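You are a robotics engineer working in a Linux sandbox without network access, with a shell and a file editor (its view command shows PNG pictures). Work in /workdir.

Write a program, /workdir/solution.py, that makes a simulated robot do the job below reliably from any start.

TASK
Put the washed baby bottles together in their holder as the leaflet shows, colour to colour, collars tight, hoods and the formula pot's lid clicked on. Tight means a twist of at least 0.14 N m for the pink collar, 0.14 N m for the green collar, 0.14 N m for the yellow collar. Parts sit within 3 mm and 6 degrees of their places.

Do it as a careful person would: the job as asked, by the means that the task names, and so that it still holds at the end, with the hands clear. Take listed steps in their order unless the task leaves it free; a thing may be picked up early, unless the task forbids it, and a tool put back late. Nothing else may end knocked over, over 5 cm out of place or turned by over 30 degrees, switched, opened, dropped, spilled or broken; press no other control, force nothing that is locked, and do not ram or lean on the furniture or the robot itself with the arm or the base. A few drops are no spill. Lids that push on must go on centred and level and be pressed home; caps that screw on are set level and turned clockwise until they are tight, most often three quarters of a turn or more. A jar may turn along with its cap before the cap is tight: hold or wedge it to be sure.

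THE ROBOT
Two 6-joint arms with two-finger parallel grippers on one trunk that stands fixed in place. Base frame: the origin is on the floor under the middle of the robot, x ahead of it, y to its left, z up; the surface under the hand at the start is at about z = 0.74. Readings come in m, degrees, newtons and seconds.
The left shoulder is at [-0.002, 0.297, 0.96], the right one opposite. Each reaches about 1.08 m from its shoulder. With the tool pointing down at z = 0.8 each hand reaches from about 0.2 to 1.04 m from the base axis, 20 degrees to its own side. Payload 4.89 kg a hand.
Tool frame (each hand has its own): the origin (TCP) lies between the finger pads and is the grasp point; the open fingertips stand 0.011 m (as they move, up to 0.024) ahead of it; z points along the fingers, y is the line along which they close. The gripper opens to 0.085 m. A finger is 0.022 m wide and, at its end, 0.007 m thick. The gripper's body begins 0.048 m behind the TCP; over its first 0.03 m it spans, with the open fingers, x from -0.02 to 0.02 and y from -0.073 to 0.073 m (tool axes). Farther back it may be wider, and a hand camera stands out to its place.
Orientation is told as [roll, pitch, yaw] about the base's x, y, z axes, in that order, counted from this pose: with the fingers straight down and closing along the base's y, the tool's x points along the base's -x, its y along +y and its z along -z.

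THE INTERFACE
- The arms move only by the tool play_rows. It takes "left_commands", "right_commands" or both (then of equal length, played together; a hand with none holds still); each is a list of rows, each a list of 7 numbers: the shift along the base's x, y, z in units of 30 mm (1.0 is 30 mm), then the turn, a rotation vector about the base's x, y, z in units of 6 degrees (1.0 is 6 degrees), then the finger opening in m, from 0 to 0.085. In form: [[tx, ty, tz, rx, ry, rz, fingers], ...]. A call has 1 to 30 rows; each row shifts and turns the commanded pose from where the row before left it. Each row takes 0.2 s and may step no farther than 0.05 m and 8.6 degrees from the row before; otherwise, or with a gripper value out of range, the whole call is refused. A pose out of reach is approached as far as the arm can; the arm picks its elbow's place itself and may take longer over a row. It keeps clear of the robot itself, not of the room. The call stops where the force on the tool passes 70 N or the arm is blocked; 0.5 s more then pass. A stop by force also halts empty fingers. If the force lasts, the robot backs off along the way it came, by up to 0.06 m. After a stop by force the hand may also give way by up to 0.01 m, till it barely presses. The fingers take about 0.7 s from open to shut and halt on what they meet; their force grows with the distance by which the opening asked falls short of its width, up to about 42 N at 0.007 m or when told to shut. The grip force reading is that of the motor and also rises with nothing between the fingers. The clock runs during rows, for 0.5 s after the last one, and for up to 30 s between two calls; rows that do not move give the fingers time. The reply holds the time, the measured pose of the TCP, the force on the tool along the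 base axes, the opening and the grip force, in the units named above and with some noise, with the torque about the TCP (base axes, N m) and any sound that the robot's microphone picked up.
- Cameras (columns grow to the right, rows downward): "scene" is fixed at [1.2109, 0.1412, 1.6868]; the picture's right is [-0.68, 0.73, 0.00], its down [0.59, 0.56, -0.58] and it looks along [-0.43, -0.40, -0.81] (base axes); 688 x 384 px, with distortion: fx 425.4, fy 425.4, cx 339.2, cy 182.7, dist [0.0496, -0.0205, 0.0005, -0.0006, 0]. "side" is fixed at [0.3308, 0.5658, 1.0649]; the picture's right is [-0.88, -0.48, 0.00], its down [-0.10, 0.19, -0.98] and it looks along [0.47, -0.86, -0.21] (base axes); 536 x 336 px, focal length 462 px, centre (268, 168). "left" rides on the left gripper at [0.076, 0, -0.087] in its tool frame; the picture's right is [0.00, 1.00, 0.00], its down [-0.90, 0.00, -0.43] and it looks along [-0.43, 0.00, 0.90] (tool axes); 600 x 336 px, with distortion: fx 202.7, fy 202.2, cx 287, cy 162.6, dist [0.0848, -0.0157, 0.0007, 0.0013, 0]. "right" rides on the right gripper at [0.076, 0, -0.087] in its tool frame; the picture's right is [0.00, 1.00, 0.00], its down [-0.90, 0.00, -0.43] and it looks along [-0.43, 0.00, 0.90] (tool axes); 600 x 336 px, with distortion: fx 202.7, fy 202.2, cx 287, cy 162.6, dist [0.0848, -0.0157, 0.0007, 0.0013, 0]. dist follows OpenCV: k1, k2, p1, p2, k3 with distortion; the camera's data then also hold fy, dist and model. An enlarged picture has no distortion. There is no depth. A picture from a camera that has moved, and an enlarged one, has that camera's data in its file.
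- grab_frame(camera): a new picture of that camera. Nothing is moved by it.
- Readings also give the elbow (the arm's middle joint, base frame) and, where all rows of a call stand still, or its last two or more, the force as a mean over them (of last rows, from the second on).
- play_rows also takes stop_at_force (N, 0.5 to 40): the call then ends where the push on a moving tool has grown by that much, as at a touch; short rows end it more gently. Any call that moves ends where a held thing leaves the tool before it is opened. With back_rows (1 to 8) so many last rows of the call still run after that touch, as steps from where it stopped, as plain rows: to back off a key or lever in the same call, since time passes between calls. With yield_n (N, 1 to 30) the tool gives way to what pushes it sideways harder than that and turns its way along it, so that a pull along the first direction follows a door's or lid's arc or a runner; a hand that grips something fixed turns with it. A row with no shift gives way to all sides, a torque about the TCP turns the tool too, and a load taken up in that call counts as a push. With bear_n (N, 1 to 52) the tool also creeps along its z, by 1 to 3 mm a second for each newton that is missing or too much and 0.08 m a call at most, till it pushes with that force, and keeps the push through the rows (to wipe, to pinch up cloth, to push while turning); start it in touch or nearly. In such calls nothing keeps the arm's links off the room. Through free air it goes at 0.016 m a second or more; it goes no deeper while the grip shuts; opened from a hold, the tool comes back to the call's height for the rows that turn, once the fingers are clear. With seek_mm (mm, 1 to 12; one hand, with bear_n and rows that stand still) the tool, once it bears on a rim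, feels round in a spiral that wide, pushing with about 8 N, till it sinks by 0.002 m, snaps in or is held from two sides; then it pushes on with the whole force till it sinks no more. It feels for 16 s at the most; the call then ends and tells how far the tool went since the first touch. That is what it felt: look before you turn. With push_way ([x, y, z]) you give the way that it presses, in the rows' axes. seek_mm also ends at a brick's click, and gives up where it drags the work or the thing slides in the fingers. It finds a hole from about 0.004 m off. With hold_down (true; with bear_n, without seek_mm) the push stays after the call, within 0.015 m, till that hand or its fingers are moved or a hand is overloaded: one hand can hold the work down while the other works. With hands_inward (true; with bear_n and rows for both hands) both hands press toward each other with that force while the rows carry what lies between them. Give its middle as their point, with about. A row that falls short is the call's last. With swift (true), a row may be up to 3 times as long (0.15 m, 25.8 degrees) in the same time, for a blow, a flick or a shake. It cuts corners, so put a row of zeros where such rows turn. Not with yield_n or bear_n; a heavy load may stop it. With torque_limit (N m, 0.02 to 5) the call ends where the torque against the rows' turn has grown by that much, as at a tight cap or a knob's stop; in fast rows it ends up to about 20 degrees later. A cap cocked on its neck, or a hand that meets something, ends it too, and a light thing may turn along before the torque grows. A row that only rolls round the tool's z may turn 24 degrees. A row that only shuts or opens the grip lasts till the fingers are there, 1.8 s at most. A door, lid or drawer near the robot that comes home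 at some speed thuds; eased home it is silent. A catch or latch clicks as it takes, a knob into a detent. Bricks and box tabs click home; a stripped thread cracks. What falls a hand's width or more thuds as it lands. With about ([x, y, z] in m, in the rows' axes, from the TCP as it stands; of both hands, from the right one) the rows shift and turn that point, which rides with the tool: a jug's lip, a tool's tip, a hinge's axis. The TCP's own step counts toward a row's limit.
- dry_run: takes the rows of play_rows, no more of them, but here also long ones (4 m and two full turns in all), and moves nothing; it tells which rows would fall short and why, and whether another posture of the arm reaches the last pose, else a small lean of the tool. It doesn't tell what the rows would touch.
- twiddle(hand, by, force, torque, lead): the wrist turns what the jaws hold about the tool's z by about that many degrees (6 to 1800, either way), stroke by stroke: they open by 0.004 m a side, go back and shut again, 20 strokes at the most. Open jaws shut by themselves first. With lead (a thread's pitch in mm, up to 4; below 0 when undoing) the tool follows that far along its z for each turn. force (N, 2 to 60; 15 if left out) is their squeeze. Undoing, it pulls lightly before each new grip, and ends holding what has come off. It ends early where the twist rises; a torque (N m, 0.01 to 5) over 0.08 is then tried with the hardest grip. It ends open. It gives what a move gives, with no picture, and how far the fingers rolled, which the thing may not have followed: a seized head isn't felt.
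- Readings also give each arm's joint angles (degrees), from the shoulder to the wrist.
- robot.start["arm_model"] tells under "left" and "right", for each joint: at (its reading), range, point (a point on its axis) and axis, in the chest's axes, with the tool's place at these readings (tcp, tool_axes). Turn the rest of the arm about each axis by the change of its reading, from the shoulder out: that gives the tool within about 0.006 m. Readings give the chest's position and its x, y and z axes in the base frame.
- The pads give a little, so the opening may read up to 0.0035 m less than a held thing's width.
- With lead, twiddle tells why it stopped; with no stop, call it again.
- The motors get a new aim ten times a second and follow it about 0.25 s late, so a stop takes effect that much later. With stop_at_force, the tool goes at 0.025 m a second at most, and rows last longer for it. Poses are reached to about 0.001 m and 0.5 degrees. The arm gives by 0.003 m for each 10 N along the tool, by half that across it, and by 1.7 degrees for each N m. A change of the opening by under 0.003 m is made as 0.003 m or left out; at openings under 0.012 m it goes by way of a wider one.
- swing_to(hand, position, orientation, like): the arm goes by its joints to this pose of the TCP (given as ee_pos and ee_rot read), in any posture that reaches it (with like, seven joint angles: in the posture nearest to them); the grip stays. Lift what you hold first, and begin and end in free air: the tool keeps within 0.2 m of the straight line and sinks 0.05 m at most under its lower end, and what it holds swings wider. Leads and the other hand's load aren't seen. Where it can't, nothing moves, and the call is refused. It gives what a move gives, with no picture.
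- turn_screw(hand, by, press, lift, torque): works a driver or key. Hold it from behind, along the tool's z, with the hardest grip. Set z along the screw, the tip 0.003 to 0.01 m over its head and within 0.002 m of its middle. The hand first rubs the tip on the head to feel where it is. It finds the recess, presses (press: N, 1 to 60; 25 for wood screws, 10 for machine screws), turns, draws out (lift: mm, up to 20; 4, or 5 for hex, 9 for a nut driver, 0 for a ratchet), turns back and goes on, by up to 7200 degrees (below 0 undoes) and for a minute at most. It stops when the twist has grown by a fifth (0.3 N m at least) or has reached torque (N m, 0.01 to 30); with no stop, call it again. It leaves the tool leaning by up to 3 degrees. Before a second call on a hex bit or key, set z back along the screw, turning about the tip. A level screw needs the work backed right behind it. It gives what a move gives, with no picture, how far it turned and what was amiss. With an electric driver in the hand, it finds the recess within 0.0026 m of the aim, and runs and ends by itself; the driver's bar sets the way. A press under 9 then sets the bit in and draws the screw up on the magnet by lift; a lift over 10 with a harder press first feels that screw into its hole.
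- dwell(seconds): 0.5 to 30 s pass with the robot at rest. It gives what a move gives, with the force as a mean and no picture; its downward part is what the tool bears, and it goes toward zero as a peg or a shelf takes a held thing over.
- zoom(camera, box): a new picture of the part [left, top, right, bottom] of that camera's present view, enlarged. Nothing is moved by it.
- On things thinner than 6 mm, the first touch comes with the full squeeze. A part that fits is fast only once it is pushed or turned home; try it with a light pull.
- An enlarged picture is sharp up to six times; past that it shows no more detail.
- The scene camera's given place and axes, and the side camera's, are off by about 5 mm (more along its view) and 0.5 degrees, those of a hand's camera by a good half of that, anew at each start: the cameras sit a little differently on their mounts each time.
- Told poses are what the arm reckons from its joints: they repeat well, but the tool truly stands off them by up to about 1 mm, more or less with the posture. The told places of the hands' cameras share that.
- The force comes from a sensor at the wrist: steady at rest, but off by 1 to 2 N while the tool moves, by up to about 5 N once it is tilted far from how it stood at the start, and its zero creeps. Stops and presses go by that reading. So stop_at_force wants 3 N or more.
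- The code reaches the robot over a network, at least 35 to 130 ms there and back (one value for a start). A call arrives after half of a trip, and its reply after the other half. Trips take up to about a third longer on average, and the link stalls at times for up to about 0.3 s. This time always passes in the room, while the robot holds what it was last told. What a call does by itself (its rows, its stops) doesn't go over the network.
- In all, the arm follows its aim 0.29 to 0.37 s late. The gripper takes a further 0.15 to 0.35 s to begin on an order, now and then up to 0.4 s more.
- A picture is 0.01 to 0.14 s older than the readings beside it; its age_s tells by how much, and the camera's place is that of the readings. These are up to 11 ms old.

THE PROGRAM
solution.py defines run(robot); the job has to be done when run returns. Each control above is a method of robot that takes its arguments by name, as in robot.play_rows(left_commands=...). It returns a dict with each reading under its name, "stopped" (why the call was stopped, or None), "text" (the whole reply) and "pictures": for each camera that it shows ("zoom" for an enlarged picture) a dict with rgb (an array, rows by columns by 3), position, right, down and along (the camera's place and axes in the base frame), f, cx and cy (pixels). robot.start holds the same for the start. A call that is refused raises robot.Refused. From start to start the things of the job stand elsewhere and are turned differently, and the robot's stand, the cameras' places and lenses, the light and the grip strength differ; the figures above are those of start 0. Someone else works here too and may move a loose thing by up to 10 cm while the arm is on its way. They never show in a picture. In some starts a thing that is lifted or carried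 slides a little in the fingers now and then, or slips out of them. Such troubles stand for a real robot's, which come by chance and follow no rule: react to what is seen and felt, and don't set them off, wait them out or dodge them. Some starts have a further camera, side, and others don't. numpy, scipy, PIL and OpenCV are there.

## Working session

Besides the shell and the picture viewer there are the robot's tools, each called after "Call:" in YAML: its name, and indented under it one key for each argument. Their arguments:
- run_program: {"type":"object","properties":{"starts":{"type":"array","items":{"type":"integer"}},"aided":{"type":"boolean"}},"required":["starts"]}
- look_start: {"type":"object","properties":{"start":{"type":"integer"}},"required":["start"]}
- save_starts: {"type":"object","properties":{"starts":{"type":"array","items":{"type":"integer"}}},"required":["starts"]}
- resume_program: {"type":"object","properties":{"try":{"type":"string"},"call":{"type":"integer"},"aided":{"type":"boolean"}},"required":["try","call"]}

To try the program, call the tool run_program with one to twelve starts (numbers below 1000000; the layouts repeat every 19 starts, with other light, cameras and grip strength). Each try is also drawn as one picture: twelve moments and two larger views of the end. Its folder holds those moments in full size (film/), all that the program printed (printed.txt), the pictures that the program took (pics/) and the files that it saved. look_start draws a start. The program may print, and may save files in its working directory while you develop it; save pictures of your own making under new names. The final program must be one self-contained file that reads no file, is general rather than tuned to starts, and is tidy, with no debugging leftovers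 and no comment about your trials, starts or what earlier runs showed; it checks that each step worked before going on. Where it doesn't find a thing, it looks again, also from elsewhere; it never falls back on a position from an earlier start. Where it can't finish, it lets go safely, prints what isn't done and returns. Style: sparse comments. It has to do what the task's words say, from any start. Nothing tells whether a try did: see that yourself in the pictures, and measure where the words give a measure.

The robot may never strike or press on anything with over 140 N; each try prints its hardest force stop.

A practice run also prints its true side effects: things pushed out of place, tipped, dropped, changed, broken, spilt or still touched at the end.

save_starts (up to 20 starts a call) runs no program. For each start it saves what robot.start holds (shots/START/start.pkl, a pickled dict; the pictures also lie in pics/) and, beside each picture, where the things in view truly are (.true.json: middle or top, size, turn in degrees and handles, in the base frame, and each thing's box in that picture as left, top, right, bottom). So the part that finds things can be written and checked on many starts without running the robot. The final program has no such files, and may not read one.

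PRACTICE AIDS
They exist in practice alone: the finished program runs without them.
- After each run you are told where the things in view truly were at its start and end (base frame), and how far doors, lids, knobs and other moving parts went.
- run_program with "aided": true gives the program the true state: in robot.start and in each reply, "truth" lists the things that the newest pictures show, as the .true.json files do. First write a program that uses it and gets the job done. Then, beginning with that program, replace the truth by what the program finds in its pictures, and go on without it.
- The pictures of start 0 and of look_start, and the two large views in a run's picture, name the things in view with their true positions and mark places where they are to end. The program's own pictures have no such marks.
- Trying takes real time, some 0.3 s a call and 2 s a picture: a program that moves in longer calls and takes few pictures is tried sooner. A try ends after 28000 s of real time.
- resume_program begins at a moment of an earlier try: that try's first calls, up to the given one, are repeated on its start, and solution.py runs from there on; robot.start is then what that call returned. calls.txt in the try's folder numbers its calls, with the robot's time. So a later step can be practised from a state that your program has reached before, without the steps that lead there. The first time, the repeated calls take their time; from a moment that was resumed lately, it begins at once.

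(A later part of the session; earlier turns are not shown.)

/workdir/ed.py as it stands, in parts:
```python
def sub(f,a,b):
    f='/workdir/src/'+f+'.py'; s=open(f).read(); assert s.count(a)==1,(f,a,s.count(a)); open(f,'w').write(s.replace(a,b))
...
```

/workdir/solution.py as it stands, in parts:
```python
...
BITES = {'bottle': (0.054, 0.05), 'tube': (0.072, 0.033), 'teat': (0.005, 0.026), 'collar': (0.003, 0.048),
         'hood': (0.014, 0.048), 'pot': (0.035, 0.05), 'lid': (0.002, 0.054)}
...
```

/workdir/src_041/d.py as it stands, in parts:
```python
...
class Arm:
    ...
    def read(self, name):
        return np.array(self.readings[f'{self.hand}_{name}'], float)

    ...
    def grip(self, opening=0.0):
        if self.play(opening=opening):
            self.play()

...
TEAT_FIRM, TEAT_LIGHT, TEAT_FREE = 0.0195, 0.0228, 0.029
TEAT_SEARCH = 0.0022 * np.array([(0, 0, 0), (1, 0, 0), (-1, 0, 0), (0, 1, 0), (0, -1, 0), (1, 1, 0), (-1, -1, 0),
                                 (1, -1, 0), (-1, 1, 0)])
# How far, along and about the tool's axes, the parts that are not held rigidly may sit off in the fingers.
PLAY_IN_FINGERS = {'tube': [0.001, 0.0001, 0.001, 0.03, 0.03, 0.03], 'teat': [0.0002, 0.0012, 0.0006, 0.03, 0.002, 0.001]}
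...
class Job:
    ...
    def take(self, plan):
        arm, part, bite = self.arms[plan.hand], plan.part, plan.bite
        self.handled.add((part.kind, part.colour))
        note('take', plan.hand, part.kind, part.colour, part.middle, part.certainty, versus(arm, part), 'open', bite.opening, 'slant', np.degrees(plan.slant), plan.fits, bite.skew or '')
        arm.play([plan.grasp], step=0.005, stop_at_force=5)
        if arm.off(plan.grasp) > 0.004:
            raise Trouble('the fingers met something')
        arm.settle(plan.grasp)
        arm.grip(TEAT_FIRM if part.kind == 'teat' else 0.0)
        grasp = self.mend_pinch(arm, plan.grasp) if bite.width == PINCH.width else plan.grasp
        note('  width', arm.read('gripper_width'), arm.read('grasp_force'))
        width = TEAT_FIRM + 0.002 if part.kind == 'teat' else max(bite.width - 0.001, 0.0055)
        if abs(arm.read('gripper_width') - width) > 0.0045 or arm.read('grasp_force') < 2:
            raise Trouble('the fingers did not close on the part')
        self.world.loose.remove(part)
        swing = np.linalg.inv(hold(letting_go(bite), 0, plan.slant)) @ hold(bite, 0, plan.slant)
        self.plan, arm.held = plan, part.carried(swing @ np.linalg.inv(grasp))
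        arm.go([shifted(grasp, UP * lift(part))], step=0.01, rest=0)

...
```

```bash
cd /workdir && cat > /tmp/e.py <<'EOF'
from ed import *
sub('d', """TEAT_SEARCH = """, """# Finger openings asked on the parts that must not get the full squeeze, by their widths.
SPARING = {BITES['teat'][1]: TEAT_FIRM, BITES['tube'][1]: 0.026}
TEAT_SEARCH = """)
sub('d', "arm.grip(TEAT_FIRM if part.kind == 'teat' else 0.0)", "arm.grip(SPARING.get(bite.width, 0.0))")
s=open('/workdir/src/d.py').read()
a="""# Finger openings asked on the parts that must not get the full squeeze, by their widths.
SPARING = {BITES['teat'][1]: TEAT_FIRM, BITES['tube'][1]: 0.026}
"""
s=s.replace(a,'')
s=s.replace("# How far, along and about the tool's axes,", a+"# How far, along and about the tool's axes,")
open('/workdir/src/d.py','w').write(s)
EOF
PYTHONPATH=. python /tmp/e.py && python fin.py && diff final_041.py solution.py; cat solution.py | sed -n 1,260p
```

```text
unused ['_', '__init__', 'run']
undefined []
1690 lines; long: []
1220a1221,1222
> # Finger openings asked on the parts that must not get the full squeeze, by their widths.
> SPARING = {BITES['teat'][1]: TEAT_FIRM, BITES['tube'][1]: 0.026}
1355c1357
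<         arm.grip(TEAT_FIRM if part.kind == 'teat' else 0.0)
---
>         arm.grip(SPARING.get(bite.width, 0.0))
"""Puts the baby bottles and the formula pot together in their holder."""
from collections import Counter, namedtuple
from copy import copy
from itertools import chain, islice, product

import cv2
import numpy as np
from scipy.ndimage import map_coordinates
from scipy.spatial.transform import Rotation

TABLE = 0.74
UP = np.array([0.0, 0.0, 1.0])

# Outlines of the parts: (radius, height) from the foot up.
PROFILES = {
    'bottle': [(0.0225, 0), (0.025, 0.0025), (0.025, 0.084), (0.0235, 0.089), (0.0172, 0.097), (0.0172, 0.11)],
    'tube': [(0.003, 0), (0.004, 0.002), (0.004, 0.066), (0.0135, 0.078), (0.0135, 0.08), (0.017, 0.08),
             (0.017, 0.083), (0.0108, 0.083), (0.0108, 0.092), (0.0098, 0.093)],
    'teat': [(0.0165, 0), (0.0165, 0.003), (0.013, 0.003), (0.013, 0.011), (0.0118, 0.017), (0.009, 0.0215),
             (0.0055, 0.026), (0.005, 0.029), (0.0056, 0.033), (0.0036, 0.038)],
    'collar': [(0.023, 0), (0.023, 0.012), (0.0208, 0.012), (0.0208, 0.019), (0.02, 0.02)],
    'hood': [(0.0235, 0), (0.0235, 0.037), (0.0222, 0.042), (0.018, 0.046)],
    'pot': [(0.023, 0), (0.025, 0.002), (0.025, 0.062)],
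    'lid': [(0.027, 0), (0.027, 0.012), (0.026, 0.013)],
    'ring': [(0.0313, 0), (0.0313, 0.0001)],
}
# How far down a part the fingers reach, and its width there.
BITES = {'bottle': (0.054, 0.05), 'tube': (0.072, 0.033), 'teat': (0.005, 0.026), 'collar': (0.003, 0.048),
         'hood': (0.014, 0.048), 'pot': (0.035, 0.05), 'lid': (0.002, 0.054)}
# Height of each part's foot over the table once it is fitted.
SEATS = {'bottle': 0.006, 'tube': 0.036, 'teat': 0.119, 'collar': 0.105, 'hood': 0.117, 'pot': 0.006, 'lid': 0.06}
CARRIERS = {'teat': 'tube', 'collar': 'teat', 'hood': 'collar'}
WELLS = {'pink': 0.12, 'green': 0.04, 'yellow': -0.04, 'purple': -0.12}
# How far from upright, in degrees, a part lies on its side, and how far it may lean and still fall upright.
LYING = {'tube': 80.5, 'teat': 110}
RIGHTING = {'bottle': 12, 'teat': 30, 'collar': 35, 'hood': 25, 'pot': 25, 'lid': 35}
HOLDER = np.array([0.086, 0.33, 0.0323])
RACK, RACK_HOLES = np.array([0.045, 0.169, 0.045]), (-0.062, 0, 0.062)
OWN_COLOURS = {'tube': 'blue', 'teat': 'amber'}
STEPS = [(kind, well) for kind in ('bottle', 'tube', 'teat', 'collar', 'hood')
         for well in ('pink', 'green', 'yellow')] + [('pot', 'purple'), ('lid', 'purple')]

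# The workplace, counted from the holder's middle: boxes as x0, x1, y0, y1, height.
WALLS = [(-1.5, 0.6, -0.7, -0.425, 2), (0.38, 0.6, -0.7, 1.5, 2)]
TAP_BOARD = (-0.125, -0.025, 0.385, 0.53, 0.015)
CLUTTER = [TAP_BOARD, (-0.102, -0.048, 0.423, 0.477, 0.1),
           (-0.087, -0.057, 0.45, 0.6, 0.085), (0.018, 0.068, 0.39, 0.44, 0.025), (0.015, 0.075, 0.47, 0.67, 0.05),
           (0.105, 0.135, 0.42, 0.55, 0.02), (-0.16, -0.12, 0.555, 0.595, 0.06), (-0.4, -0.1, 0.63, 0.9, 0.04)]
LEAFLETS = [(-0.21, 0.21), (0.328, 0.747)]
LEAFLET_FEET, LEAFLET_LEAN, LEAFLET_LENGTH = np.arange(0.15, 0.19, 0.002), np.radians(30), 0.31
TABLE_EDGES = np.array([[-0.4, -0.42], [0.37, 0.56]])


class Trouble(Exception):
    """A step did not go as it should."""


# ---------------------------------------------------------------- geometry

def rot(axis, angle):
    angle = np.asarray(angle, float)
    i, j = (axis + 1) % 3, (axis + 2) % 3
    R = np.zeros(angle.shape + (3, 3))
    R[..., axis, axis] = 1
    R[..., i, i] = R[..., j, j] = np.cos(angle)
    R[..., j, i], R[..., i, j] = np.sin(angle), -np.sin(angle)
    return R


def turn(vector):
    return Rotation.from_rotvec(vector).as_matrix()


def rotvec(R):
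    return Rotation.from_matrix(R).as_rotvec()


def pose(point, R=np.eye(3)):
    point = np.asarray(point, float)
    T = np.zeros(np.broadcast_shapes(point.shape[:-1], R.shape[:-2]) + (4, 4))
    T[..., :3, :3], T[..., :3, 3], T[..., 3, 3] = R, point, 1
    return T


def shifted(T, shift):
    return pose(T[..., :3, 3] + shift, T[..., :3, :3])


def backed(T, distance):
    return shifted(T, -distance * T[..., :3, 2])


def turned(T, R, centre):
    return pose(centre + R @ (T[:3, 3] - centre), R @ T[:3, :3])


def apply(T, points):
    return points @ np.swapaxes(T[..., :3, :3], -1, -2) + T[..., None, :3, 3]


def between(A, B):
    return B[:3, 3] - A[:3, 3], rotvec(B[:3, :3] @ A[:3, :3].T)


def norm(v):
    return np.linalg.norm(v, axis=-1)


def box(frame, x0, x1, y0, y1, height):
    return frame @ pose([(x0 + x1) / 2, (y0 + y1) / 2, 0]), np.array([(x1 - x0) / 2, (y1 - y0) / 2, height])


def gap(points, solids):
    """Distance to the nearest solid. A solid is a pose and half sizes: three for a box, two for a cylinder."""
    nearest = np.ones(points.shape[:-1])
    for T, half in solids:
        d = (points - T[:3, 3]) @ T[:3, :3]
        over = [np.abs(d[..., k]) for k in range(3)] if len(half) == 3 else \
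            [np.hypot(d[..., 0], d[..., 1]), np.abs(d[..., 2])]
        over = [o - h for o, h in zip(over, half)]
        outside = np.sqrt(sum(np.maximum(o, 0) ** 2 for o in over))
        nearest = np.minimum(nearest, outside + np.minimum(np.max(over, 0), 0))
    return nearest


class Part:
    """A round part. Its frame has its origin at the foot, z along the axis and y level."""

    def __init__(self, kind, colour, foot, axis=UP, hidden=0.0):
        self.kind, self.colour, self.hidden = kind, colour, hidden
        self.radius, self.length = np.max(PROFILES[kind], axis=0)
        self.move(foot, axis)

    def move(self, foot, axis):
        self.foot, self.axis = np.array(foot, float), np.array(axis, float)
        self.heading = np.arctan2(axis[1], axis[0])
        self.tilt = np.arctan2(np.hypot(axis[0], axis[1]), axis[2])
        self.frame = pose(foot, rot(2, self.heading) @ rot(1, self.tilt))
        self.middle = self.at(self.length / 2)

    def at(self, height):
        return self.foot + self.axis * height

    def copy(self, shift=0.0):
        return Part(self.kind, self.colour, self.foot + shift, self.axis, self.hidden)

    def flipped(self):
        return Part(self.kind, self.colour, self.at(self.length), -self.axis)

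    def carried(self, T):
        return Part(self.kind, self.colour, T[:3, :3] @ self.foot + T[:3, 3], T[:3, :3] @ self.axis, self.hidden)

    def profile(self):
        """The outline of what shows; the hidden length at the foot is left out."""
        profile = np.array(PROFILES[self.kind], float)
        first = (np.interp(self.hidden, profile[:, 1], profile[:, 0]), self.hidden)
        return np.array([first] + [p for p in profile if p[1] > self.hidden])

    def solids(self):
        spans = {'tube': [(0.004, 0, 0.07), (0.017, 0.07, 0.093)], 'teat': [(0.0165, 0, 0.02), (0.007, 0.02, 0.038)]}
        return [(shifted(self.frame, self.axis * (low + high) / 2), np.array([radius, (high - low) / 2]))
                for radius, low, high in spans.get(self.kind, [(self.radius, 0, self.length)])]

    def spheres(self):
        if self.kind == 'tube':
            return np.array([(0, 0, z, 0.006) for z in np.arange(0.004, 0.07, 0.01)] + [(0, 0, 0.082, 0.017)])
        r = min(0.012, self.length / 2)
        return np.array([((self.radius - r) * np.cos(a), (self.radius - r) * np.sin(a), z, r + 0.001)
                         for z in np.linspace(r, self.length - r, int(self.length / 0.02) + 1)
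                         for a in np.arange(8) * np.pi / 4])


def resting(kind, colour, spot, tilt=0, heading=0.0):
    """A part that rests on the table with its middle over the spot, its axis tilted by so many degrees."""
    part = Part(kind, colour, np.zeros(3), rot(2, heading) @ rot(1, np.radians(tilt)) @ UP)
    lowest = (np.array(PROFILES[kind]) @ [-np.sin(part.tilt), np.cos(part.tilt)]).min()
    return part.copy(np.append(spot[:2] - part.middle[:2], TABLE - lowest))


# ---------------------------------------------------------------- the arms

MIRROR = {'right': np.array([1.0, 1, 1]), 'left': np.array([1.0, -1, 1])}
SHOULDER = np.array([0.06, -0.42, 0.96])
TRUNK = [(pose([0, 0, 0]), np.array([0.2, 0.6, 0.81])), (pose([-0.1, 0, 1.3]), np.array([0.05, 0.5]))]
UPPER_ARM, FOREARM, WRIST_1, WRIST_2, WRIST_3 = 0.425, 0.392, 0.134, 0.1, 0.242
JOINT_RANGE = np.radians([[-100, -60, 8, -50, 20, -168], [100, 106, 156, 262, 160, 168]])
FLANGE = np.array([[-1.0, 0, 0], [0, 0, 1], [0, 1, 0]])
CAMERA = np.array([0.076, 0, -0.087])


def tool_axes(yaw, slant=0.0):
    """Fingers down, slanted towards the heading yaw, with the camera on the other side."""
    return rot(2, yaw) @ rot(1, -np.asarray(slant, float)) @ np.diag([-1.0, 1, -1])


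def forward(hand, q):
    """The tool's pose, and spheres (centres, radii) round the arm's links."""
    m = MIRROR[hand]
    R1 = rot(2, q[..., 0])
    R2 = R1 @ rot(1, q[..., 1])
    R3 = R2 @ rot(1, q[..., 2])
    R4 = R3 @ rot(1, -q[..., 3])
    R = R4 @ rot(0, -q[..., 4]) @ rot(1, q[..., 5]) @ FLANGE
    inward, fore = R1[..., 1], R3[..., 2]
    elbow = SHOULDER + UPPER_ARM * R2[..., 2]
    first = elbow + FOREARM * fore
    second = first + WRIST_1 * inward
    third = second + WRIST_2 * R4[..., 0]
    links = [(elbow + 0.03 * inward, 0.07), (elbow + 0.15 * inward, 0.075), (first - 0.012 * inward, 0.053),
             (first + 0.06 * inward, 0.048), (second - 0.015 * R4[..., 0], 0.055), (third, 0.05),
             (third - 0.02 * R[..., 2], 0.053)] + [(first - d * fore, 0.052) for d in (0.06, 0.13, 0.2, 0.28)]
    T = pose((third + WRIST_3 * R[..., 2]) * m, m[:, None] * R * m)
    return T, np.stack([c * m for c, _ in links], -2), np.array([r for _, r in links])


def inverse(hand, T):
    """Joint angles with the elbow up; NaN where the pose is out of reach."""
    m = MIRROR[hand]
    R = m[:, None] * T[..., :3, :3] * m
    wrist = T[..., :3, 3] * m - WRIST_3 * R[..., 2] - SHOULDER
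    out = np.hypot(wrist[..., 0], wrist[..., 1])
    with np.errstate(invalid='ignore'):
        q1 = np.arctan2(wrist[..., 1], wrist[..., 0]) - np.arcsin(WRIST_1 / out)
        R = rot(2, -q1) @ R
        q5 = np.arccos(np.clip(R[..., 1, 2], -1, 1))
        pitch = np.arctan2(-R[..., 0, 2], -R[..., 2, 2])
        r = np.sqrt(out ** 2 - WRIST_1 ** 2) - WRIST_2 * np.cos(pitch)
        z = wrist[..., 2] + WRIST_2 * np.sin(pitch)
        q3 = np.arccos((r * r + z * z - UPPER_ARM ** 2 - FOREARM ** 2) / (2 * UPPER_ARM * FOREARM))
        q2 = np.arctan2(r, z) - np.arctan2(FOREARM * np.sin(q3), UPPER_ARM + FOREARM * np.cos(q3))
        roll = rot(0, q5) @ rot(1, -pitch) @ R @ FLANGE.T
        q = np.stack([q1, q2, q3, q2 + q3 - pitch, q5, np.arctan2(roll[..., 0, 2], roll[..., 0, 0])], -1)
        return np.where(((q >= JOINT_RANGE[0]) & (q <= JOINT_RANGE[1])).all(-1, keepdims=True), q, np.nan)


def fingertip(opening):
    """How far the fingertips stand ahead of the TCP."""
    return np.sqrt(0.0575 ** 2 - (opening / 2 - 0.0055) ** 2) - 0.033


def gripper_spheres(opening):
    """Spheres (x, y, z, radius) round the gripper in the tool frame; those of the pads come first."""
    y, tip = opening / 2, fingertip(opening)
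    finger = [(0.006, y + 0.0035, tip - 0.005, 0.0055), (0.006, y + 0.004, tip - 0.015, 0.0065),
              (0.006, y + 0.007, tip - 0.028, 0.009), (0.008, y + 0.012, tip - 0.042, 0.012),
              (0.006, y + 0.022, tip - 0.052, 0.012), (0.005, y / 2 + 0.041, tip - 0.068, 0.013),
              (0.005, y / 5 + 0.051, tip - 0.091, 0.014)]
    body = [(0, 0.018, -0.069, 0.022), (0, -0.018, -0.069, 0.022), (0, 0, -0.112, 0.04), (0, 0, -0.145, 0.043),
            (0, 0, -0.19, 0.046), (0.081, 0, -0.092, 0.021), (0.052, 0, -0.105, 0.018), (-0.04, 0, -0.097, 0.023)]
    return np.array([(i * a, j * b, z, r) for a, b, z, r in finger for i in (1, -1) for j in (1, -1)] + body)


# ---------------------------------------------------------------- seeing

CHROMA = np.array([[0.866, -0.866, 0], [0.5, 0.5, -1]], np.float32)
# Hue, its spread and the least saturation, once the table is taken as white.
COLOURS = {'pink': (1, 36, 0.14), 'amber': (66, 22, 0.27), 'yellow': (80, 15, 0.27), 'green': (171, 42, 0.14),
           'blue': (242, 20, 0.25), 'purple': (286, 22, 0.2)}
# Collars are deeper in colour than this, the other parts of their colour paler.
DEEP = {'pink': 0.335, 'green': 0.35, 'yellow': 0.515, 'amber': 0.52}
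```

```bash
cd /workdir && cp solution.py final_049.py && rm -rf src_049 && cp -r src src_049
```

```text
(no output)
```

Call:
run_program:
  starts: [124,125,126,127,128,129,130,131,132,133,134,135]

```text
start 124: the program ran to its end; ended at 1222 s after 641 calls; force stops 0; side effects: none; picture: runs/049_start124/film.png
truly, at the start (base frame, m): pink baby bottle middle [0.527, -0.159, 0.795], turned 54.0 degrees; vent tube middle [0.692, -0.042, 0.751], turned 174.0 degrees; teat middle [0.634, 0.0, 0.759], turned -68.0 degrees; green baby bottle middle [0.777, -0.127, 0.795], turned -73.0 degrees; vent tube middle [0.538, 0.126, 0.76], turned 5.0 degrees; teat middle [0.783, -0.262, 0.759], turned -178.0 degrees; yellow baby bottle middle [0.558, -0.037, 0.795], turned -121.0 degrees; vent tube middle [0.75, 0.105, 0.751], turned -129.0 degrees; teat middle [0.478, -0.539, 0.759], turned 159.0 degrees; formula pot middle [0.636, -0.475, 0.771], turned -107.0 degrees; pink collar middle [0.54, -0.256, 0.75], turned -135.0 degrees; pink hood middle [0.6, -0.591, 0.763], turned 12.0 degrees; green collar middle [0.51, -0.377, 0.75], turned 12.0 degrees; green hood middle [0.788, -0.382, 0.763], turned 96.0 degrees; yellow collar middle [0.674, -0.558, 0.75], turned 153.0 degrees; yellow hood middle [0.411, -0.069, 0.763], turned 3.0 degrees
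truly, at the end (base frame, m): pink baby bottle middle [0.656, -0.134, 0.801], turned -56.0 degrees; vent tube middle [0.655, -0.295, 0.822], turned 154.0 degrees; teat middle [0.655, -0.133, 0.878], turned 169.0 degrees; green baby bottle middle [0.655, -0.214, 0.801], turned 150.0 degrees; vent tube middle [0.656, -0.134, 0.822], turned -71.0 degrees; teat middle [0.655, -0.295, 0.878], turned 92.0 degrees; yellow baby bottle middle [0.655, -0.295, 0.801], turned 124.0 degrees; vent tube middle [0.656, -0.214, 0.822], turned -6.0 degrees; teat middle [0.655, -0.214, 0.878], turned 72.0 degrees; formula pot middle [0.656, -0.375, 0.777], turned -95.0 degrees; pink collar middle [0.656, -0.134, 0.855], turned 26.0 degrees; pink hood middle [0.656, -0.134, 0.88], turned 72.0 degrees; green collar middle [0.655, -0.214, 0.855], turned 159.0 degrees; green hood middle [0.655, -0.214, 0.88], turned 116.0 degrees; yellow collar middle [0.655, -0.295, 0.855], turned -73.0 degrees; yellow hood middle [0.655, -0.295, 0.88], turned -20.0 degrees
At the green well: the part slipped out of the fingers.
The bottles and the pot are put together.

start 125: the program ran to its end; ended at 1348 s after 700 calls; force stops 0; side effects: none; picture: runs/049_start125/film.png
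truly, at the start (base frame, m): pink baby bottle middle [0.75, -0.47, 0.795], turned 134.0 degrees; vent tube middle [0.644, 0.226, 0.751], turned -2.0 degrees; teat middle [0.793, 0.081, 0.759], turned -13.0 degrees; green baby bottle middle [0.619, 0.115, 0.795], turned 12.0 degrees; vent tube middle [0.711, 0.029, 0.751], turned 10.0 degrees; teat middle [0.907, -0.105, 0.759], turned 158.0 degrees; yellow baby bottle middle [0.624, -0.062, 0.795], turned -170.0 degrees; vent tube middle [0.883, 0.155, 0.751], turned 169.0 degrees; teat middle [0.673, -0.556, 0.759], turned 35.0 degrees; formula pot middle [0.894, -0.304, 0.771], turned 9.0 degrees; pink collar middle [0.704, -0.116, 0.75], turned 166.0 degrees; pink hood middle [0.539, -0.185, 0.763], turned 150.0 degrees; green collar middle [0.652, -0.456, 0.75], turned -1.0 degrees; green hood middle [0.598, -0.337, 0.763], turned -179.0 degrees; yellow collar middle [0.886, -0.398, 0.75], turned -171.0 degrees; yellow hood middle [0.626, 0.015, 0.763], turned -14.0 degrees
truly, at the end (base frame, m): pink baby bottle middle [0.807, -0.034, 0.801], turned 61.0 degrees; vent tube middle [0.807, -0.034, 0.822], turned -91.0 degrees; teat middle [0.806, -0.034, 0.878], turned -133.0 degrees; green baby bottle middle [0.807, -0.114, 0.801], turned -142.0 degrees; vent tube middle [0.806, -0.194, 0.822], turned 127.0 degrees; teat middle [0.807, -0.114, 0.878], turned 23.0 degrees; yellow baby bottle middle [0.805, -0.194, 0.801], turned 77.0 degrees; vent tube middle [0.807, -0.115, 0.822], turned 64.0 degrees; teat middle [0.806, -0.194, 0.878], turned -30.0 degrees; formula pot middle [0.806, -0.274, 0.777], turned -10.0 degrees; pink collar middle [0.807, -0.034, 0.855], turned -15.0 degrees; pink hood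 middle [0.807, -0.034, 0.88], turned 159.0 degrees; green collar middle [0.807, -0.114, 0.855], turned -95.0 degrees; green hood middle [0.807, -0.114, 0.88], turned -169.0 degrees; yellow collar middle [0.805, -0.194, 0.855], turned 139.0 degrees; yellow hood middle [0.805, -0.194, 0.88], turned -35.0 degrees
The bottles and the pot are put together.

start 126: the program ran to its end; ended at 1338 s after 703 calls; force stops 0; side effects: none; picture: runs/049_start126/film.png
truly, at the start (base frame, m): pink baby bottle middle [0.601, -0.484, 0.795], turned -135.0 degrees; vent tube middle [0.774, -0.095, 0.751], turned -58.0 degrees; teat middle [0.547, -0.291, 0.759], turned -10.0 degrees; green baby bottle middle [0.56, -0.117, 0.795], turned -121.0 degrees; vent tube middle [0.77, 0.229, 0.751], turned -68.0 degrees; teat middle [0.536, -0.025, 0.759], turned 123.0 degrees; yellow baby bottle middle [0.657, 0.097, 0.795], turned 78.0 degrees; vent tube middle [0.492, -0.124, 0.751], turned -17.0 degrees; teat middle [0.844, -0.424, 0.759], turned -38.0 degrees; formula pot middle [0.735, -0.525, 0.771], turned 77.0 degrees; pink collar middle [0.353, 0.072, 0.75], turned 3.0 degrees; pink hood middle [0.707, -0.435, 0.763], turned 94.0 degrees; green collar middle [0.577, -0.367, 0.75], turned 76.0 degrees; green hood middle [0.577, 0.142, 0.763], turned 126.0 degrees; yellow collar middle [0.498, -0.372, 0.75], turned -159.0 degrees; yellow hood middle [0.434, -0.042, 0.763], turned -50.0 degrees
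truly, at the end (base frame, m): pink baby bottle middle [0.657, -0.033, 0.801], turned 148.0 degrees; vent tube middle [0.656, -0.113, 0.822], turned 131.0 degrees; teat middle [0.656, -0.033, 0.878], turned -118.0 degrees; green baby bottle middle [0.656, -0.113, 0.801], turned 102.0 degrees; vent tube middle [0.656, -0.193, 0.822], turned 108.0 degrees; teat middle [0.657, -0.113, 0.878], turned -23.0 degrees; yellow baby bottle middle [0.656, -0.193, 0.801], turned -76.0 degrees; vent tube middle [0.657, -0.033, 0.822], turned -109.0 degrees; teat middle [0.656, -0.192, 0.878], turned -152.0 degrees; formula pot middle [0.655, -0.274, 0.777], turned 96.0 degrees; pink collar middle [0.657, -0.033, 0.855], turned 56.0 degrees; pink hood middle [0.657, -0.033, 0.88], turned 124.0 degrees; green collar middle [0.656, -0.113, 0.855], turned -101.0 degrees; green hood middle [0.656, -0.113, 0.88], turned 106.0 degrees; yellow collar middle [0.656, -0.193, 0.855], turned 60.0 degrees; yellow hood middle [0.656, -0.193, 0.88], turned -81.0 degrees
At the yellow well: the part slipped out of the fingers.
The bottles and the pot are put together.

start 127: the program ran to its end; ended at 1390 s after 750 calls; force stops 0; side effects: none; picture: runs/049_start127/film.png
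truly, at the start (base frame, m): pink baby bottle middle [0.665, -0.226, 0.795], turned 89.0 degrees; vent tube middle [0.854, -0.132, 0.751], turned 51.0 degrees; teat middle [0.628, 0.083, 0.759], turned 164.0 degrees; green baby bottle middle [0.447, 0.122, 0.795], turned 100.0 degrees; vent tube middle [0.652, -0.024, 0.751], turned 173.0 degrees; teat middle [0.542, -0.487, 0.759], turned 151.0 degrees; yellow baby bottle middle [0.869, -0.236, 0.795], turned 175.0 degrees; vent tube middle [0.751, 0.161, 0.751], turned 34.0 degrees; teat middle [0.54, -0.42, 0.759], turned 67.0 degrees; formula pot middle [0.984, -0.464, 0.771], turned -109.0 degrees; pink collar middle [0.575, 0.157, 0.75], turned -172.0 degrees; pink hood middle [0.557, -0.227, 0.763], turned 104.0 degrees; green collar middle [0.705, -0.396, 0.75], turned 142.0 degrees; green hood middle [0.669, -0.107, 0.763], turned -158.0 degrees; yellow collar middle [0.862, -0.366, 0.75], turned 128.0 degrees; yellow hood middle [0.656, 0.215, 0.763], turned 0.0 degrees
truly, at the end (base frame, m): pink baby bottle middle [0.756, -0.034, 0.801], turned -36.0 degrees; vent tube middle [0.756, -0.195, 0.822], turned 122.0 degrees; teat middle [0.756, -0.035, 0.878], turned 19.0 degrees; green baby bottle middle [0.755, -0.114, 0.801], turned -51.0 degrees; vent tube middle [0.756, -0.034, 0.822], turned 21.0 degrees; teat middle [0.756, -0.114, 0.878], turned 56.0 degrees; yellow baby bottle middle [0.755, -0.194, 0.801], turned 58.0 degrees; vent tube middle [0.756, -0.114, 0.822], turned -30.0 degrees; teat middle [0.756, -0.194, 0.878], turned -38.0 degrees; formula pot middle [0.757, -0.274, 0.777], turned -96.0 degrees; pink collar middle [0.756, -0.034, 0.855], turned -167.0 degrees; pink hood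 middle [0.756, -0.034, 0.88], turned 113.0 degrees; green collar middle [0.755, -0.114, 0.855], turned 43.0 degrees; green hood middle [0.755, -0.114, 0.88], turned -138.0 degrees; yellow collar middle [0.755, -0.194, 0.855], turned 171.0 degrees; yellow hood middle [0.755, -0.194, 0.88], turned -30.0 degrees
At the green well: the part slipped out of the fingers.
At the yellow well: the part slipped out of the fingers.
At the yellow well: the part slipped out of the fingers.
At the yellow well: the part slipped out of the fingers.
At the purple well: the part stands too high.
At the purple well: the part stands too high.
The bottles and the pot are put together.

start 128: the program ran to its end; ended at 1067 s after 549 calls; force stops 0; side effects: none; picture: runs/049_start128/film.png
truly, at the start (base frame, m): pink baby bottle middle [0.872, -0.54, 0.795], turned 37.0 degrees; vent tube middle [0.454, -0.138, 0.751], turned -148.0 degrees; teat middle [0.461, 0.101, 0.759], turned 121.0 degrees; green baby bottle middle [0.709, 0.06, 0.795], turned -70.0 degrees; vent tube middle [0.595, -0.1, 0.751], turned -97.0 degrees; teat middle [0.601, -0.263, 0.759], turned 147.0 degrees; yellow baby bottle middle [0.519, -0.232, 0.795], turned -149.0 degrees; vent tube middle [0.807, -0.14, 0.751], turned 80.0 degrees; teat middle [0.617, -0.642, 0.759], turned -48.0 degrees; formula pot middle [0.668, -0.532, 0.771], turned 113.0 degrees; pink collar middle [0.686, -0.035, 0.75], turned -147.0 degrees; pink hood middle [0.826, -0.255, 0.763], turned -47.0 degrees; green collar middle [0.426, -0.562, 0.75], turned 164.0 degrees; green hood middle [0.826, -0.354, 0.763], turned 61.0 degrees; yellow collar middle [0.511, -0.466, 0.75], turned 75.0 degrees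; yellow hood middle [0.596, 0.046, 0.763], turned -15.0 degrees
truly, at the end (base frame, m): pink baby bottle middle [0.704, -0.135, 0.801], turned -54.0 degrees; vent tube middle [0.705, -0.134, 0.822], turned 41.0 degrees; teat middle [0.705, -0.134, 0.878], turned -30.0 degrees; green baby bottle middle [0.704, -0.214, 0.801], turned 170.0 degrees; vent tube middle [0.704, -0.214, 0.822], turned 103.0 degrees; teat middle [0.704, -0.214, 0.878], turned 46.0 degrees; yellow baby bottle middle [0.704, -0.295, 0.801], turned 102.0 degrees; vent tube middle [0.704, -0.295, 0.822], turned 134.0 degrees; teat middle [0.704, -0.295, 0.878], turned -113.0 degrees; formula pot middle [0.704, -0.376, 0.777], turned -27.0 degrees; pink collar middle [0.704, -0.135, 0.855], turned 152.0 degrees; pink hood middle [0.704, -0.135, 0.88], turned -36.0 degrees; green collar middle [0.704, -0.214, 0.855], turned -97.0 degrees; green hood middle [0.704, -0.214, 0.88], turned 71.0 degrees; yellow collar middle [0.704, -0.295, 0.855], turned 157.0 degrees; yellow hood middle [0.704, -0.295, 0.88], turned -44.0 degrees
The bottles and the pot are put together.

start 129: the program ran to its end; ended at 1182 s after 608 calls; force stops 0; side effects: none; picture: runs/049_start129/film.png
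truly, at the start (base frame, m): pink baby bottle middle [0.484, -0.31, 0.795], turned 73.0 degrees; vent tube middle [0.777, 0.134, 0.751], turned 110.0 degrees; teat middle [0.415, -0.125, 0.759], turned -20.0 degrees; green baby bottle middle [0.679, 0.027, 0.795], turned -137.0 degrees; vent tube middle [0.465, 0.11, 0.751], turned -144.0 degrees; teat middle [0.748, -0.34, 0.759], turned 0.0 degrees; yellow baby bottle middle [0.763, -0.111, 0.795], turned -116.0 degrees; vent tube middle [0.552, -0.124, 0.751], turned -128.0 degrees; teat middle [0.719, -0.562, 0.759], turned 49.0 degrees; formula pot middle [0.607, -0.468, 0.771], turned 106.0 degrees; pink collar middle [0.485, 0.023, 0.75], turned -109.0 degrees; pink hood middle [0.78, -0.485, 0.763], turned 15.0 degrees; green collar middle [0.517, -0.436, 0.75], turned 77.0 degrees; green hood middle [0.764, -0.244, 0.763], turned -99.0 degrees; yellow collar middle [0.557, -0.235, 0.75], turned 101.0 degrees; yellow hood middle [0.59, 0.08, 0.763], turned 82.0 degrees
truly, at the end (base frame, m): pink baby bottle middle [0.655, -0.085, 0.801], turned -30.0 degrees; vent tube middle [0.654, -0.245, 0.822], turned 97.0 degrees; teat middle [0.655, -0.085, 0.878], turned -140.0 degrees; green baby bottle middle [0.654, -0.166, 0.801], turned 79.0 degrees; vent tube middle [0.655, -0.165, 0.822], turned 33.0 degrees; teat middle [0.655, -0.165, 0.878], turned -117.0 degrees; yellow baby bottle middle [0.654, -0.245, 0.801], turned 147.0 degrees; vent tube middle [0.655, -0.086, 0.822], turned 79.0 degrees; teat middle [0.654, -0.246, 0.878], turned -14.0 degrees; formula pot middle [0.653, -0.326, 0.777], turned -24.0 degrees; pink collar middle [0.655, -0.085, 0.855], turned -42.0 degrees; pink hood middle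 [0.655, -0.085, 0.88], turned 45.0 degrees; green collar middle [0.654, -0.166, 0.855], turned -46.0 degrees; green hood middle [0.654, -0.166, 0.88], turned -89.0 degrees; yellow collar middle [0.654, -0.245, 0.855], turned -91.0 degrees; yellow hood middle [0.654, -0.245, 0.88], turned 53.0 degrees
The bottles and the pot are put together.

start 130: the program ran to its end; ended at 1184 s after 615 calls; force stops 0; side effects: none; picture: runs/049_start130/film.png
truly, at the start (base frame, m): pink baby bottle middle [0.718, -0.663, 0.795], turned 173.0 degrees; vent tube middle [0.817, -0.01, 0.751], turned -11.0 degrees; teat middle [0.437, 0.069, 0.759], turned 16.0 degrees; green baby bottle middle [0.581, 0.018, 0.795], turned 13.0 degrees; vent tube middle [0.536, -0.133, 0.751], turned -168.0 degrees; teat middle [0.736, -0.453, 0.759], turned 91.0 degrees; yellow baby bottle middle [0.616, -0.057, 0.795], turned 89.0 degrees; vent tube middle [0.763, -0.261, 0.751], turned 55.0 degrees; teat middle [0.467, -0.593, 0.759], turned 11.0 degrees; formula pot middle [0.765, -0.367, 0.771], turned 118.0 degrees; pink collar middle [0.547, -0.365, 0.75], turned 147.0 degrees; pink hood middle [0.713, -0.521, 0.763], turned -179.0 degrees; green collar middle [0.576, -0.544, 0.75], turned -170.0 degrees; green hood middle [0.504, -0.484, 0.763], turned -88.0 degrees; yellow collar middle [0.585, -0.665, 0.75], turned 147.0 degrees; yellow hood middle [0.483, -0.252, 0.763], turned -159.0 degrees
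truly, at the end (base frame, m): pink baby bottle middle [0.654, -0.183, 0.801], turned 128.0 degrees; vent tube middle [0.654, -0.344, 0.822], turned 129.0 degrees; teat middle [0.655, -0.264, 0.878], turned -124.0 degrees; green baby bottle middle [0.655, -0.264, 0.801], turned -120.0 degrees; vent tube middle [0.655, -0.184, 0.822], turned 66.0 degrees; teat middle [0.654, -0.344, 0.878], turned -8.0 degrees; yellow baby bottle middle [0.654, -0.345, 0.801], turned -49.0 degrees; vent tube middle [0.655, -0.264, 0.822], turned 159.0 degrees; teat middle [0.655, -0.184, 0.878], turned -40.0 degrees; formula pot middle [0.654, -0.424, 0.777], turned 66.0 degrees; pink collar middle [0.654, -0.183, 0.855], turned -28.0 degrees; pink hood middle [0.654, -0.183, 0.88], turned -148.0 degrees; green collar middle [0.655, -0.264, 0.855], turned -84.0 degrees; green hood middle [0.655, -0.264, 0.88], turned -70.0 degrees; yellow collar middle [0.654, -0.345, 0.855], turned 78.0 degrees; yellow hood middle [0.654, -0.345, 0.88], turned -169.0 degrees
At the purple well: the part is not where it was.
The bottles and the pot are put together.

start 131: the program ran to its end; ended at 1503 s after 792 calls; force stops 0; side effects: none; picture: runs/049_start131/film.png
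truly, at the start (base frame, m): pink baby bottle middle [0.591, -0.5, 0.795], turned 121.0 degrees; vent tube middle [0.519, 0.005, 0.751], turned 94.0 degrees; teat middle [0.574, -0.063, 0.759], turned -60.0 degrees; green baby bottle middle [0.759, 0.23, 0.795], turned -81.0 degrees; vent tube middle [0.513, 0.149, 0.751], turned 156.0 degrees; teat middle [0.451, -0.205, 0.759], turned 103.0 degrees; yellow baby bottle middle [0.641, 0.077, 0.795], turned -68.0 degrees; vent tube middle [0.731, 0.152, 0.786], turned -166.0 degrees; teat middle [0.715, -0.524, 0.759], turned 153.0 degrees; formula pot middle [0.439, -0.442, 0.771], turned -173.0 degrees; pink collar middle [0.655, 0.167, 0.75], turned 68.0 degrees; pink hood middle [0.469, -0.541, 0.763], turned -110.0 degrees; green collar middle [0.507, -0.31, 0.75], turned -169.0 degrees; green hood middle [0.76, -0.153, 0.763], turned -145.0 degrees; yellow collar middle [0.777, -0.241, 0.75], turned -93.0 degrees; yellow hood middle [0.893, 0.101, 0.763], turned -177.0 degrees
truly, at the end (base frame, m): pink baby bottle middle [0.655, -0.037, 0.801], turned 75.0 degrees; vent tube middle [0.655, -0.197, 0.822], turned -124.0 degrees; teat middle [0.655, -0.117, 0.878], turned -177.0 degrees; green baby bottle middle [0.655, -0.117, 0.801], turned 150.0 degrees; vent tube middle [0.655, -0.117, 0.822], turned 94.0 degrees; teat middle [0.654, -0.038, 0.878], turned 14.0 degrees; yellow baby bottle middle [0.654, -0.198, 0.801], turned -173.0 degrees; vent tube middle [0.655, -0.038, 0.822], turned 97.0 degrees; teat middle [0.655, -0.197, 0.878], turned 91.0 degrees; formula pot middle [0.654, -0.278, 0.777], turned -84.0 degrees; pink collar middle [0.655, -0.037, 0.855], turned 164.0 degrees; pink hood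 middle [0.655, -0.037, 0.88], turned -58.0 degrees; green collar middle [0.655, -0.117, 0.855], turned 83.0 degrees; green hood middle [0.655, -0.117, 0.88], turned -145.0 degrees; yellow collar middle [0.654, -0.198, 0.855], turned -11.0 degrees; yellow hood middle [0.654, -0.198, 0.88], turned 141.0 degrees
At the green well: the part slipped out of the fingers.
At the green well: the fingers met something.
At the green well: the fingers met something.
At the yellow well: the part slipped out of the fingers.
At the purple well: the part slipped out of the fingers.
The bottles and the pot are put together.

start 132: the program ran to its end; ended at 1123 s after 599 calls; force stops 0; side effects: none; picture: runs/049_start132/film.png
truly, at the start (base frame, m): pink baby bottle middle [0.658, -0.183, 0.795], turned -179.0 degrees; vent tube middle [0.756, 0.009, 0.751], turned -9.0 degrees; teat middle [0.645, -0.078, 0.759], turned 33.0 degrees; green baby bottle middle [0.564, 0.046, 0.795], turned -153.0 degrees; vent tube middle [0.567, -0.159, 0.751], turned 178.0 degrees; teat middle [0.878, -0.305, 0.759], turned -75.0 degrees; yellow baby bottle middle [0.56, -0.045, 0.795], turned -92.0 degrees; vent tube middle [0.791, 0.131, 0.751], turned -98.0 degrees; teat middle [0.693, -0.437, 0.759], turned -2.0 degrees; formula pot middle [0.833, -0.487, 0.771], turned 77.0 degrees; pink collar middle [0.654, -0.257, 0.75], turned -117.0 degrees; pink hood middle [0.6, -0.394, 0.763], turned 101.0 degrees; green collar middle [0.527, -0.31, 0.75], turned -158.0 degrees; green hood middle [0.501, -0.177, 0.763], turned 158.0 degrees; yellow collar middle [0.869, -0.243, 0.75], turned 93.0 degrees; yellow hood middle [0.871, -0.143, 0.763], turned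 53.0 degrees
truly, at the end (base frame, m): pink baby bottle middle [0.757, -0.085, 0.801], turned 79.0 degrees; vent tube middle [0.756, -0.245, 0.822], turned -59.0 degrees; teat middle [0.756, -0.245, 0.878], turned -104.0 degrees; green baby bottle middle [0.757, -0.165, 0.801], turned 99.0 degrees; vent tube middle [0.757, -0.084, 0.822], turned 54.0 degrees; teat middle [0.756, -0.165, 0.878], turned 176.0 degrees; yellow baby bottle middle [0.756, -0.245, 0.801], turned 128.0 degrees; vent tube middle [0.757, -0.165, 0.822], turned 76.0 degrees; teat middle [0.757, -0.084, 0.878], turned -82.0 degrees; formula pot middle [0.755, -0.326, 0.777], turned -53.0 degrees; pink collar middle [0.757, -0.085, 0.855], turned -48.0 degrees; pink hood middle [0.757, -0.085, 0.88], turned 131.0 degrees; green collar middle [0.757, -0.165, 0.855], turned 63.0 degrees; green hood middle [0.757, -0.165, 0.88], turned 148.0 degrees; yellow collar middle [0.756, -0.245, 0.855], turned 142.0 degrees; yellow hood middle [0.756, -0.245, 0.88], turned 43.0 degrees
The bottles and the pot are put together.

start 133: the program ran to its end; ended at 1267 s after 664 calls; force stops 0; side effects: none; picture: runs/049_start133/film.png
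truly, at the start (base frame, m): pink baby bottle middle [0.821, -0.471, 0.795], turned 53.0 degrees; vent tube middle [0.738, 0.057, 0.751], turned -42.0 degrees; teat middle [0.703, -0.391, 0.759], turned 116.0 degrees; green baby bottle middle [0.824, -0.006, 0.795], turned 106.0 degrees; vent tube middle [0.909, -0.208, 0.751], turned -29.0 degrees; teat middle [0.639, -0.422, 0.759], turned 172.0 degrees; yellow baby bottle middle [0.995, 0.02, 0.795], turned 24.0 degrees; vent tube middle [0.705, -0.231, 0.751], turned -100.0 degrees; teat middle [0.608, -0.511, 0.759], turned -98.0 degrees; formula pot middle [0.732, -0.569, 0.771], turned 77.0 degrees; pink collar middle [0.595, -0.114, 0.75], turned -67.0 degrees; pink hood middle [0.574, -0.425, 0.763], turned -14.0 degrees; green collar middle [0.833, -0.574, 0.75], turned -80.0 degrees; green hood middle [0.583, -0.216, 0.763], turned 56.0 degrees; yellow collar middle [0.902, -0.399, 0.75], turned 63.0 degrees; yellow hood middle [0.681, -0.125, 0.763], turned -5.0 degrees
truly, at the end (base frame, m): pink baby bottle middle [0.802, -0.135, 0.801], turned -34.0 degrees; vent tube middle [0.803, -0.135, 0.822], turned -118.0 degrees; teat middle [0.802, -0.217, 0.878], turned -20.0 degrees; green baby bottle middle [0.802, -0.216, 0.801], turned 99.0 degrees; vent tube middle [0.802, -0.295, 0.822], turned 114.0 degrees; teat middle [0.802, -0.295, 0.878], turned 68.0 degrees; yellow baby bottle middle [0.802, -0.295, 0.801], turned -95.0 degrees; vent tube middle [0.802, -0.216, 0.822], turned 79.0 degrees; teat middle [0.803, -0.135, 0.878], turned 175.0 degrees; formula pot middle [0.802, -0.376, 0.777], turned -54.0 degrees; pink collar middle [0.802, -0.135, 0.855], turned 108.0 degrees; pink hood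 middle [0.802, -0.135, 0.88], turned 16.0 degrees; green collar middle [0.802, -0.216, 0.855], turned 147.0 degrees; green hood middle [0.802, -0.216, 0.88], turned 45.0 degrees; yellow collar middle [0.802, -0.295, 0.855], turned 105.0 degrees; yellow hood middle [0.802, -0.295, 0.88], turned -15.0 degrees
The bottles and the pot are put together.

start 134: the program ran to its end; ended at 1081 s after 593 calls; force stops 0; side effects: none; picture: runs/049_start134/film.png
truly, at the start (base frame, m): pink baby bottle middle [0.691, -0.685, 0.795], turned -106.0 degrees; vent tube middle [0.834, -0.02, 0.751], turned -14.0 degrees; teat middle [0.505, -0.269, 0.759], turned -38.0 degrees; green baby bottle middle [0.591, -0.061, 0.795], turned -114.0 degrees; vent tube middle [0.787, 0.044, 0.751], turned -149.0 degrees; teat middle [0.556, -0.472, 0.759], turned 174.0 degrees; yellow baby bottle middle [0.573, -0.302, 0.795], turned 95.0 degrees; vent tube middle [0.782, -0.163, 0.751], turned -44.0 degrees; teat middle [0.53, -0.578, 0.759], turned -161.0 degrees; formula pot middle [0.492, -0.648, 0.771], turned 20.0 degrees; pink collar middle [0.383, -0.076, 0.75], turned 61.0 degrees; pink hood middle [0.782, -0.361, 0.763], turned 69.0 degrees; green collar middle [0.673, -0.585, 0.75], turned -102.0 degrees; green hood middle [0.487, -0.416, 0.763], turned -58.0 degrees; yellow collar middle [0.746, -0.492, 0.75], turned -72.0 degrees; yellow hood middle [0.596, 0.053, 0.763], turned 39.0 degrees
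truly, at the end (base frame, m): pink baby bottle middle [0.657, -0.186, 0.801], turned -162.0 degrees; vent tube middle [0.656, -0.267, 0.822], turned 168.0 degrees; teat middle [0.656, -0.267, 0.878], turned -142.0 degrees; green baby bottle middle [0.656, -0.266, 0.801], turned 129.0 degrees; vent tube middle [0.656, -0.185, 0.822], turned 7.0 degrees; teat middle [0.656, -0.185, 0.878], turned 112.0 degrees; yellow baby bottle middle [0.655, -0.346, 0.801], turned -4.0 degrees; vent tube middle [0.656, -0.346, 0.822], turned 131.0 degrees; teat middle [0.656, -0.346, 0.878], turned 121.0 degrees; formula pot middle [0.654, -0.427, 0.777], turned 121.0 degrees; pink collar middle [0.657, -0.186, 0.855], turned -174.0 degrees; pink hood middle [0.657, -0.186, 0.88], turned 79.0 degrees; green collar middle [0.656, -0.266, 0.855], turned 11.0 degrees; green hood middle [0.656, -0.266, 0.88], turned -48.0 degrees; yellow collar middle [0.655, -0.346, 0.855], turned 1.0 degrees; yellow hood middle [0.655, -0.346, 0.88], turned -1.0 degrees
At the green well: the part is not where it was.
The bottles and the pot are put together.

start 135: the program ran to its end; ended at 1308 s after 711 calls; force stops 0; side effects: none; picture: runs/049_start135/film.png
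truly, at the start (base frame, m): pink baby bottle middle [0.756, -0.502, 0.795], turned -150.0 degrees; vent tube middle [0.922, 0.02, 0.751], turned -176.0 degrees; teat middle [0.647, -0.187, 0.759], turned -30.0 degrees; green baby bottle middle [0.513, 0.111, 0.795], turned 143.0 degrees; vent tube middle [0.618, 0.068, 0.751], turned 31.0 degrees; teat middle [0.593, -0.247, 0.759], turned -119.0 degrees; yellow baby bottle middle [0.628, -0.042, 0.795], turned -95.0 degrees; vent tube middle [0.568, -0.107, 0.751], turned 87.0 degrees; teat middle [0.66, -0.457, 0.759], turned -117.0 degrees; formula pot middle [0.591, -0.584, 0.771], turned 169.0 degrees; pink collar middle [0.453, -0.083, 0.75], turned 12.0 degrees; pink hood middle [0.736, -0.428, 0.763], turned 4.0 degrees; green collar middle [0.579, -0.336, 0.75], turned -165.0 degrees; green hood middle [0.862, -0.119, 0.763], turned -89.0 degrees; yellow collar middle [0.667, -0.311, 0.75], turned -171.0 degrees; yellow hood middle [0.773, 0.11, 0.763], turned 27.0 degrees
truly, at the end (base frame, m): pink baby bottle middle [0.758, -0.084, 0.801], turned 142.0 degrees; vent tube middle [0.874, -0.06, 0.775], turned 174.0 degrees; teat middle [0.757, -0.084, 0.878], turned -131.0 degrees; green baby bottle middle [0.757, -0.164, 0.801], turned -27.0 degrees; vent tube middle [0.757, -0.164, 0.822], turned -43.0 degrees; teat middle [0.757, -0.164, 0.878], turned 117.0 degrees; yellow baby bottle middle [0.757, -0.245, 0.801], turned -116.0 degrees; vent tube middle [0.757, -0.084, 0.822], turned 44.0 degrees; teat middle [0.66, -0.457, 0.759], turned -117.0 degrees; formula pot middle [0.757, -0.324, 0.777], turned -166.0 degrees; pink collar middle [0.758, -0.084, 0.855], turned 72.0 degrees; pink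 hood middle [0.758, -0.084, 0.88], turned -47.0 degrees; green collar middle [0.757, -0.164, 0.855], turned -141.0 degrees; green hood middle [0.757, -0.164, 0.88], turned -89.0 degrees; yellow collar middle [0.667, -0.311, 0.75], turned -171.0 degrees; yellow hood middle [0.773, 0.11, 0.763], turned 27.0 degrees
At the green well: the part slipped out of the fingers.
At the green well: the part slipped out of the fingers.
At the yellow well: the part slipped out of the fingers.
At the yellow well: the fingers did not close on the part.
At the yellow well: the fingers did not close on the part.
At the yellow well: the fingers did not close on the part.
At the yellow well: the part is not where it was.
At the yellow well: the fingers did not close on the part.
At the yellow well: the fingers did not close on the part.
At the yellow well: the fingers did not close on the part.
At the yellow well: the part is not where it was.
At the yellow well: the part is nowhere to be seen.
At the yellow well: the fingers did not close on the part.
At the yellow well: the fingers did not close on the part.
Not done: tube in the yellow well, teat in the yellow well, collar in the yellow well, hood in the yellow well.
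```

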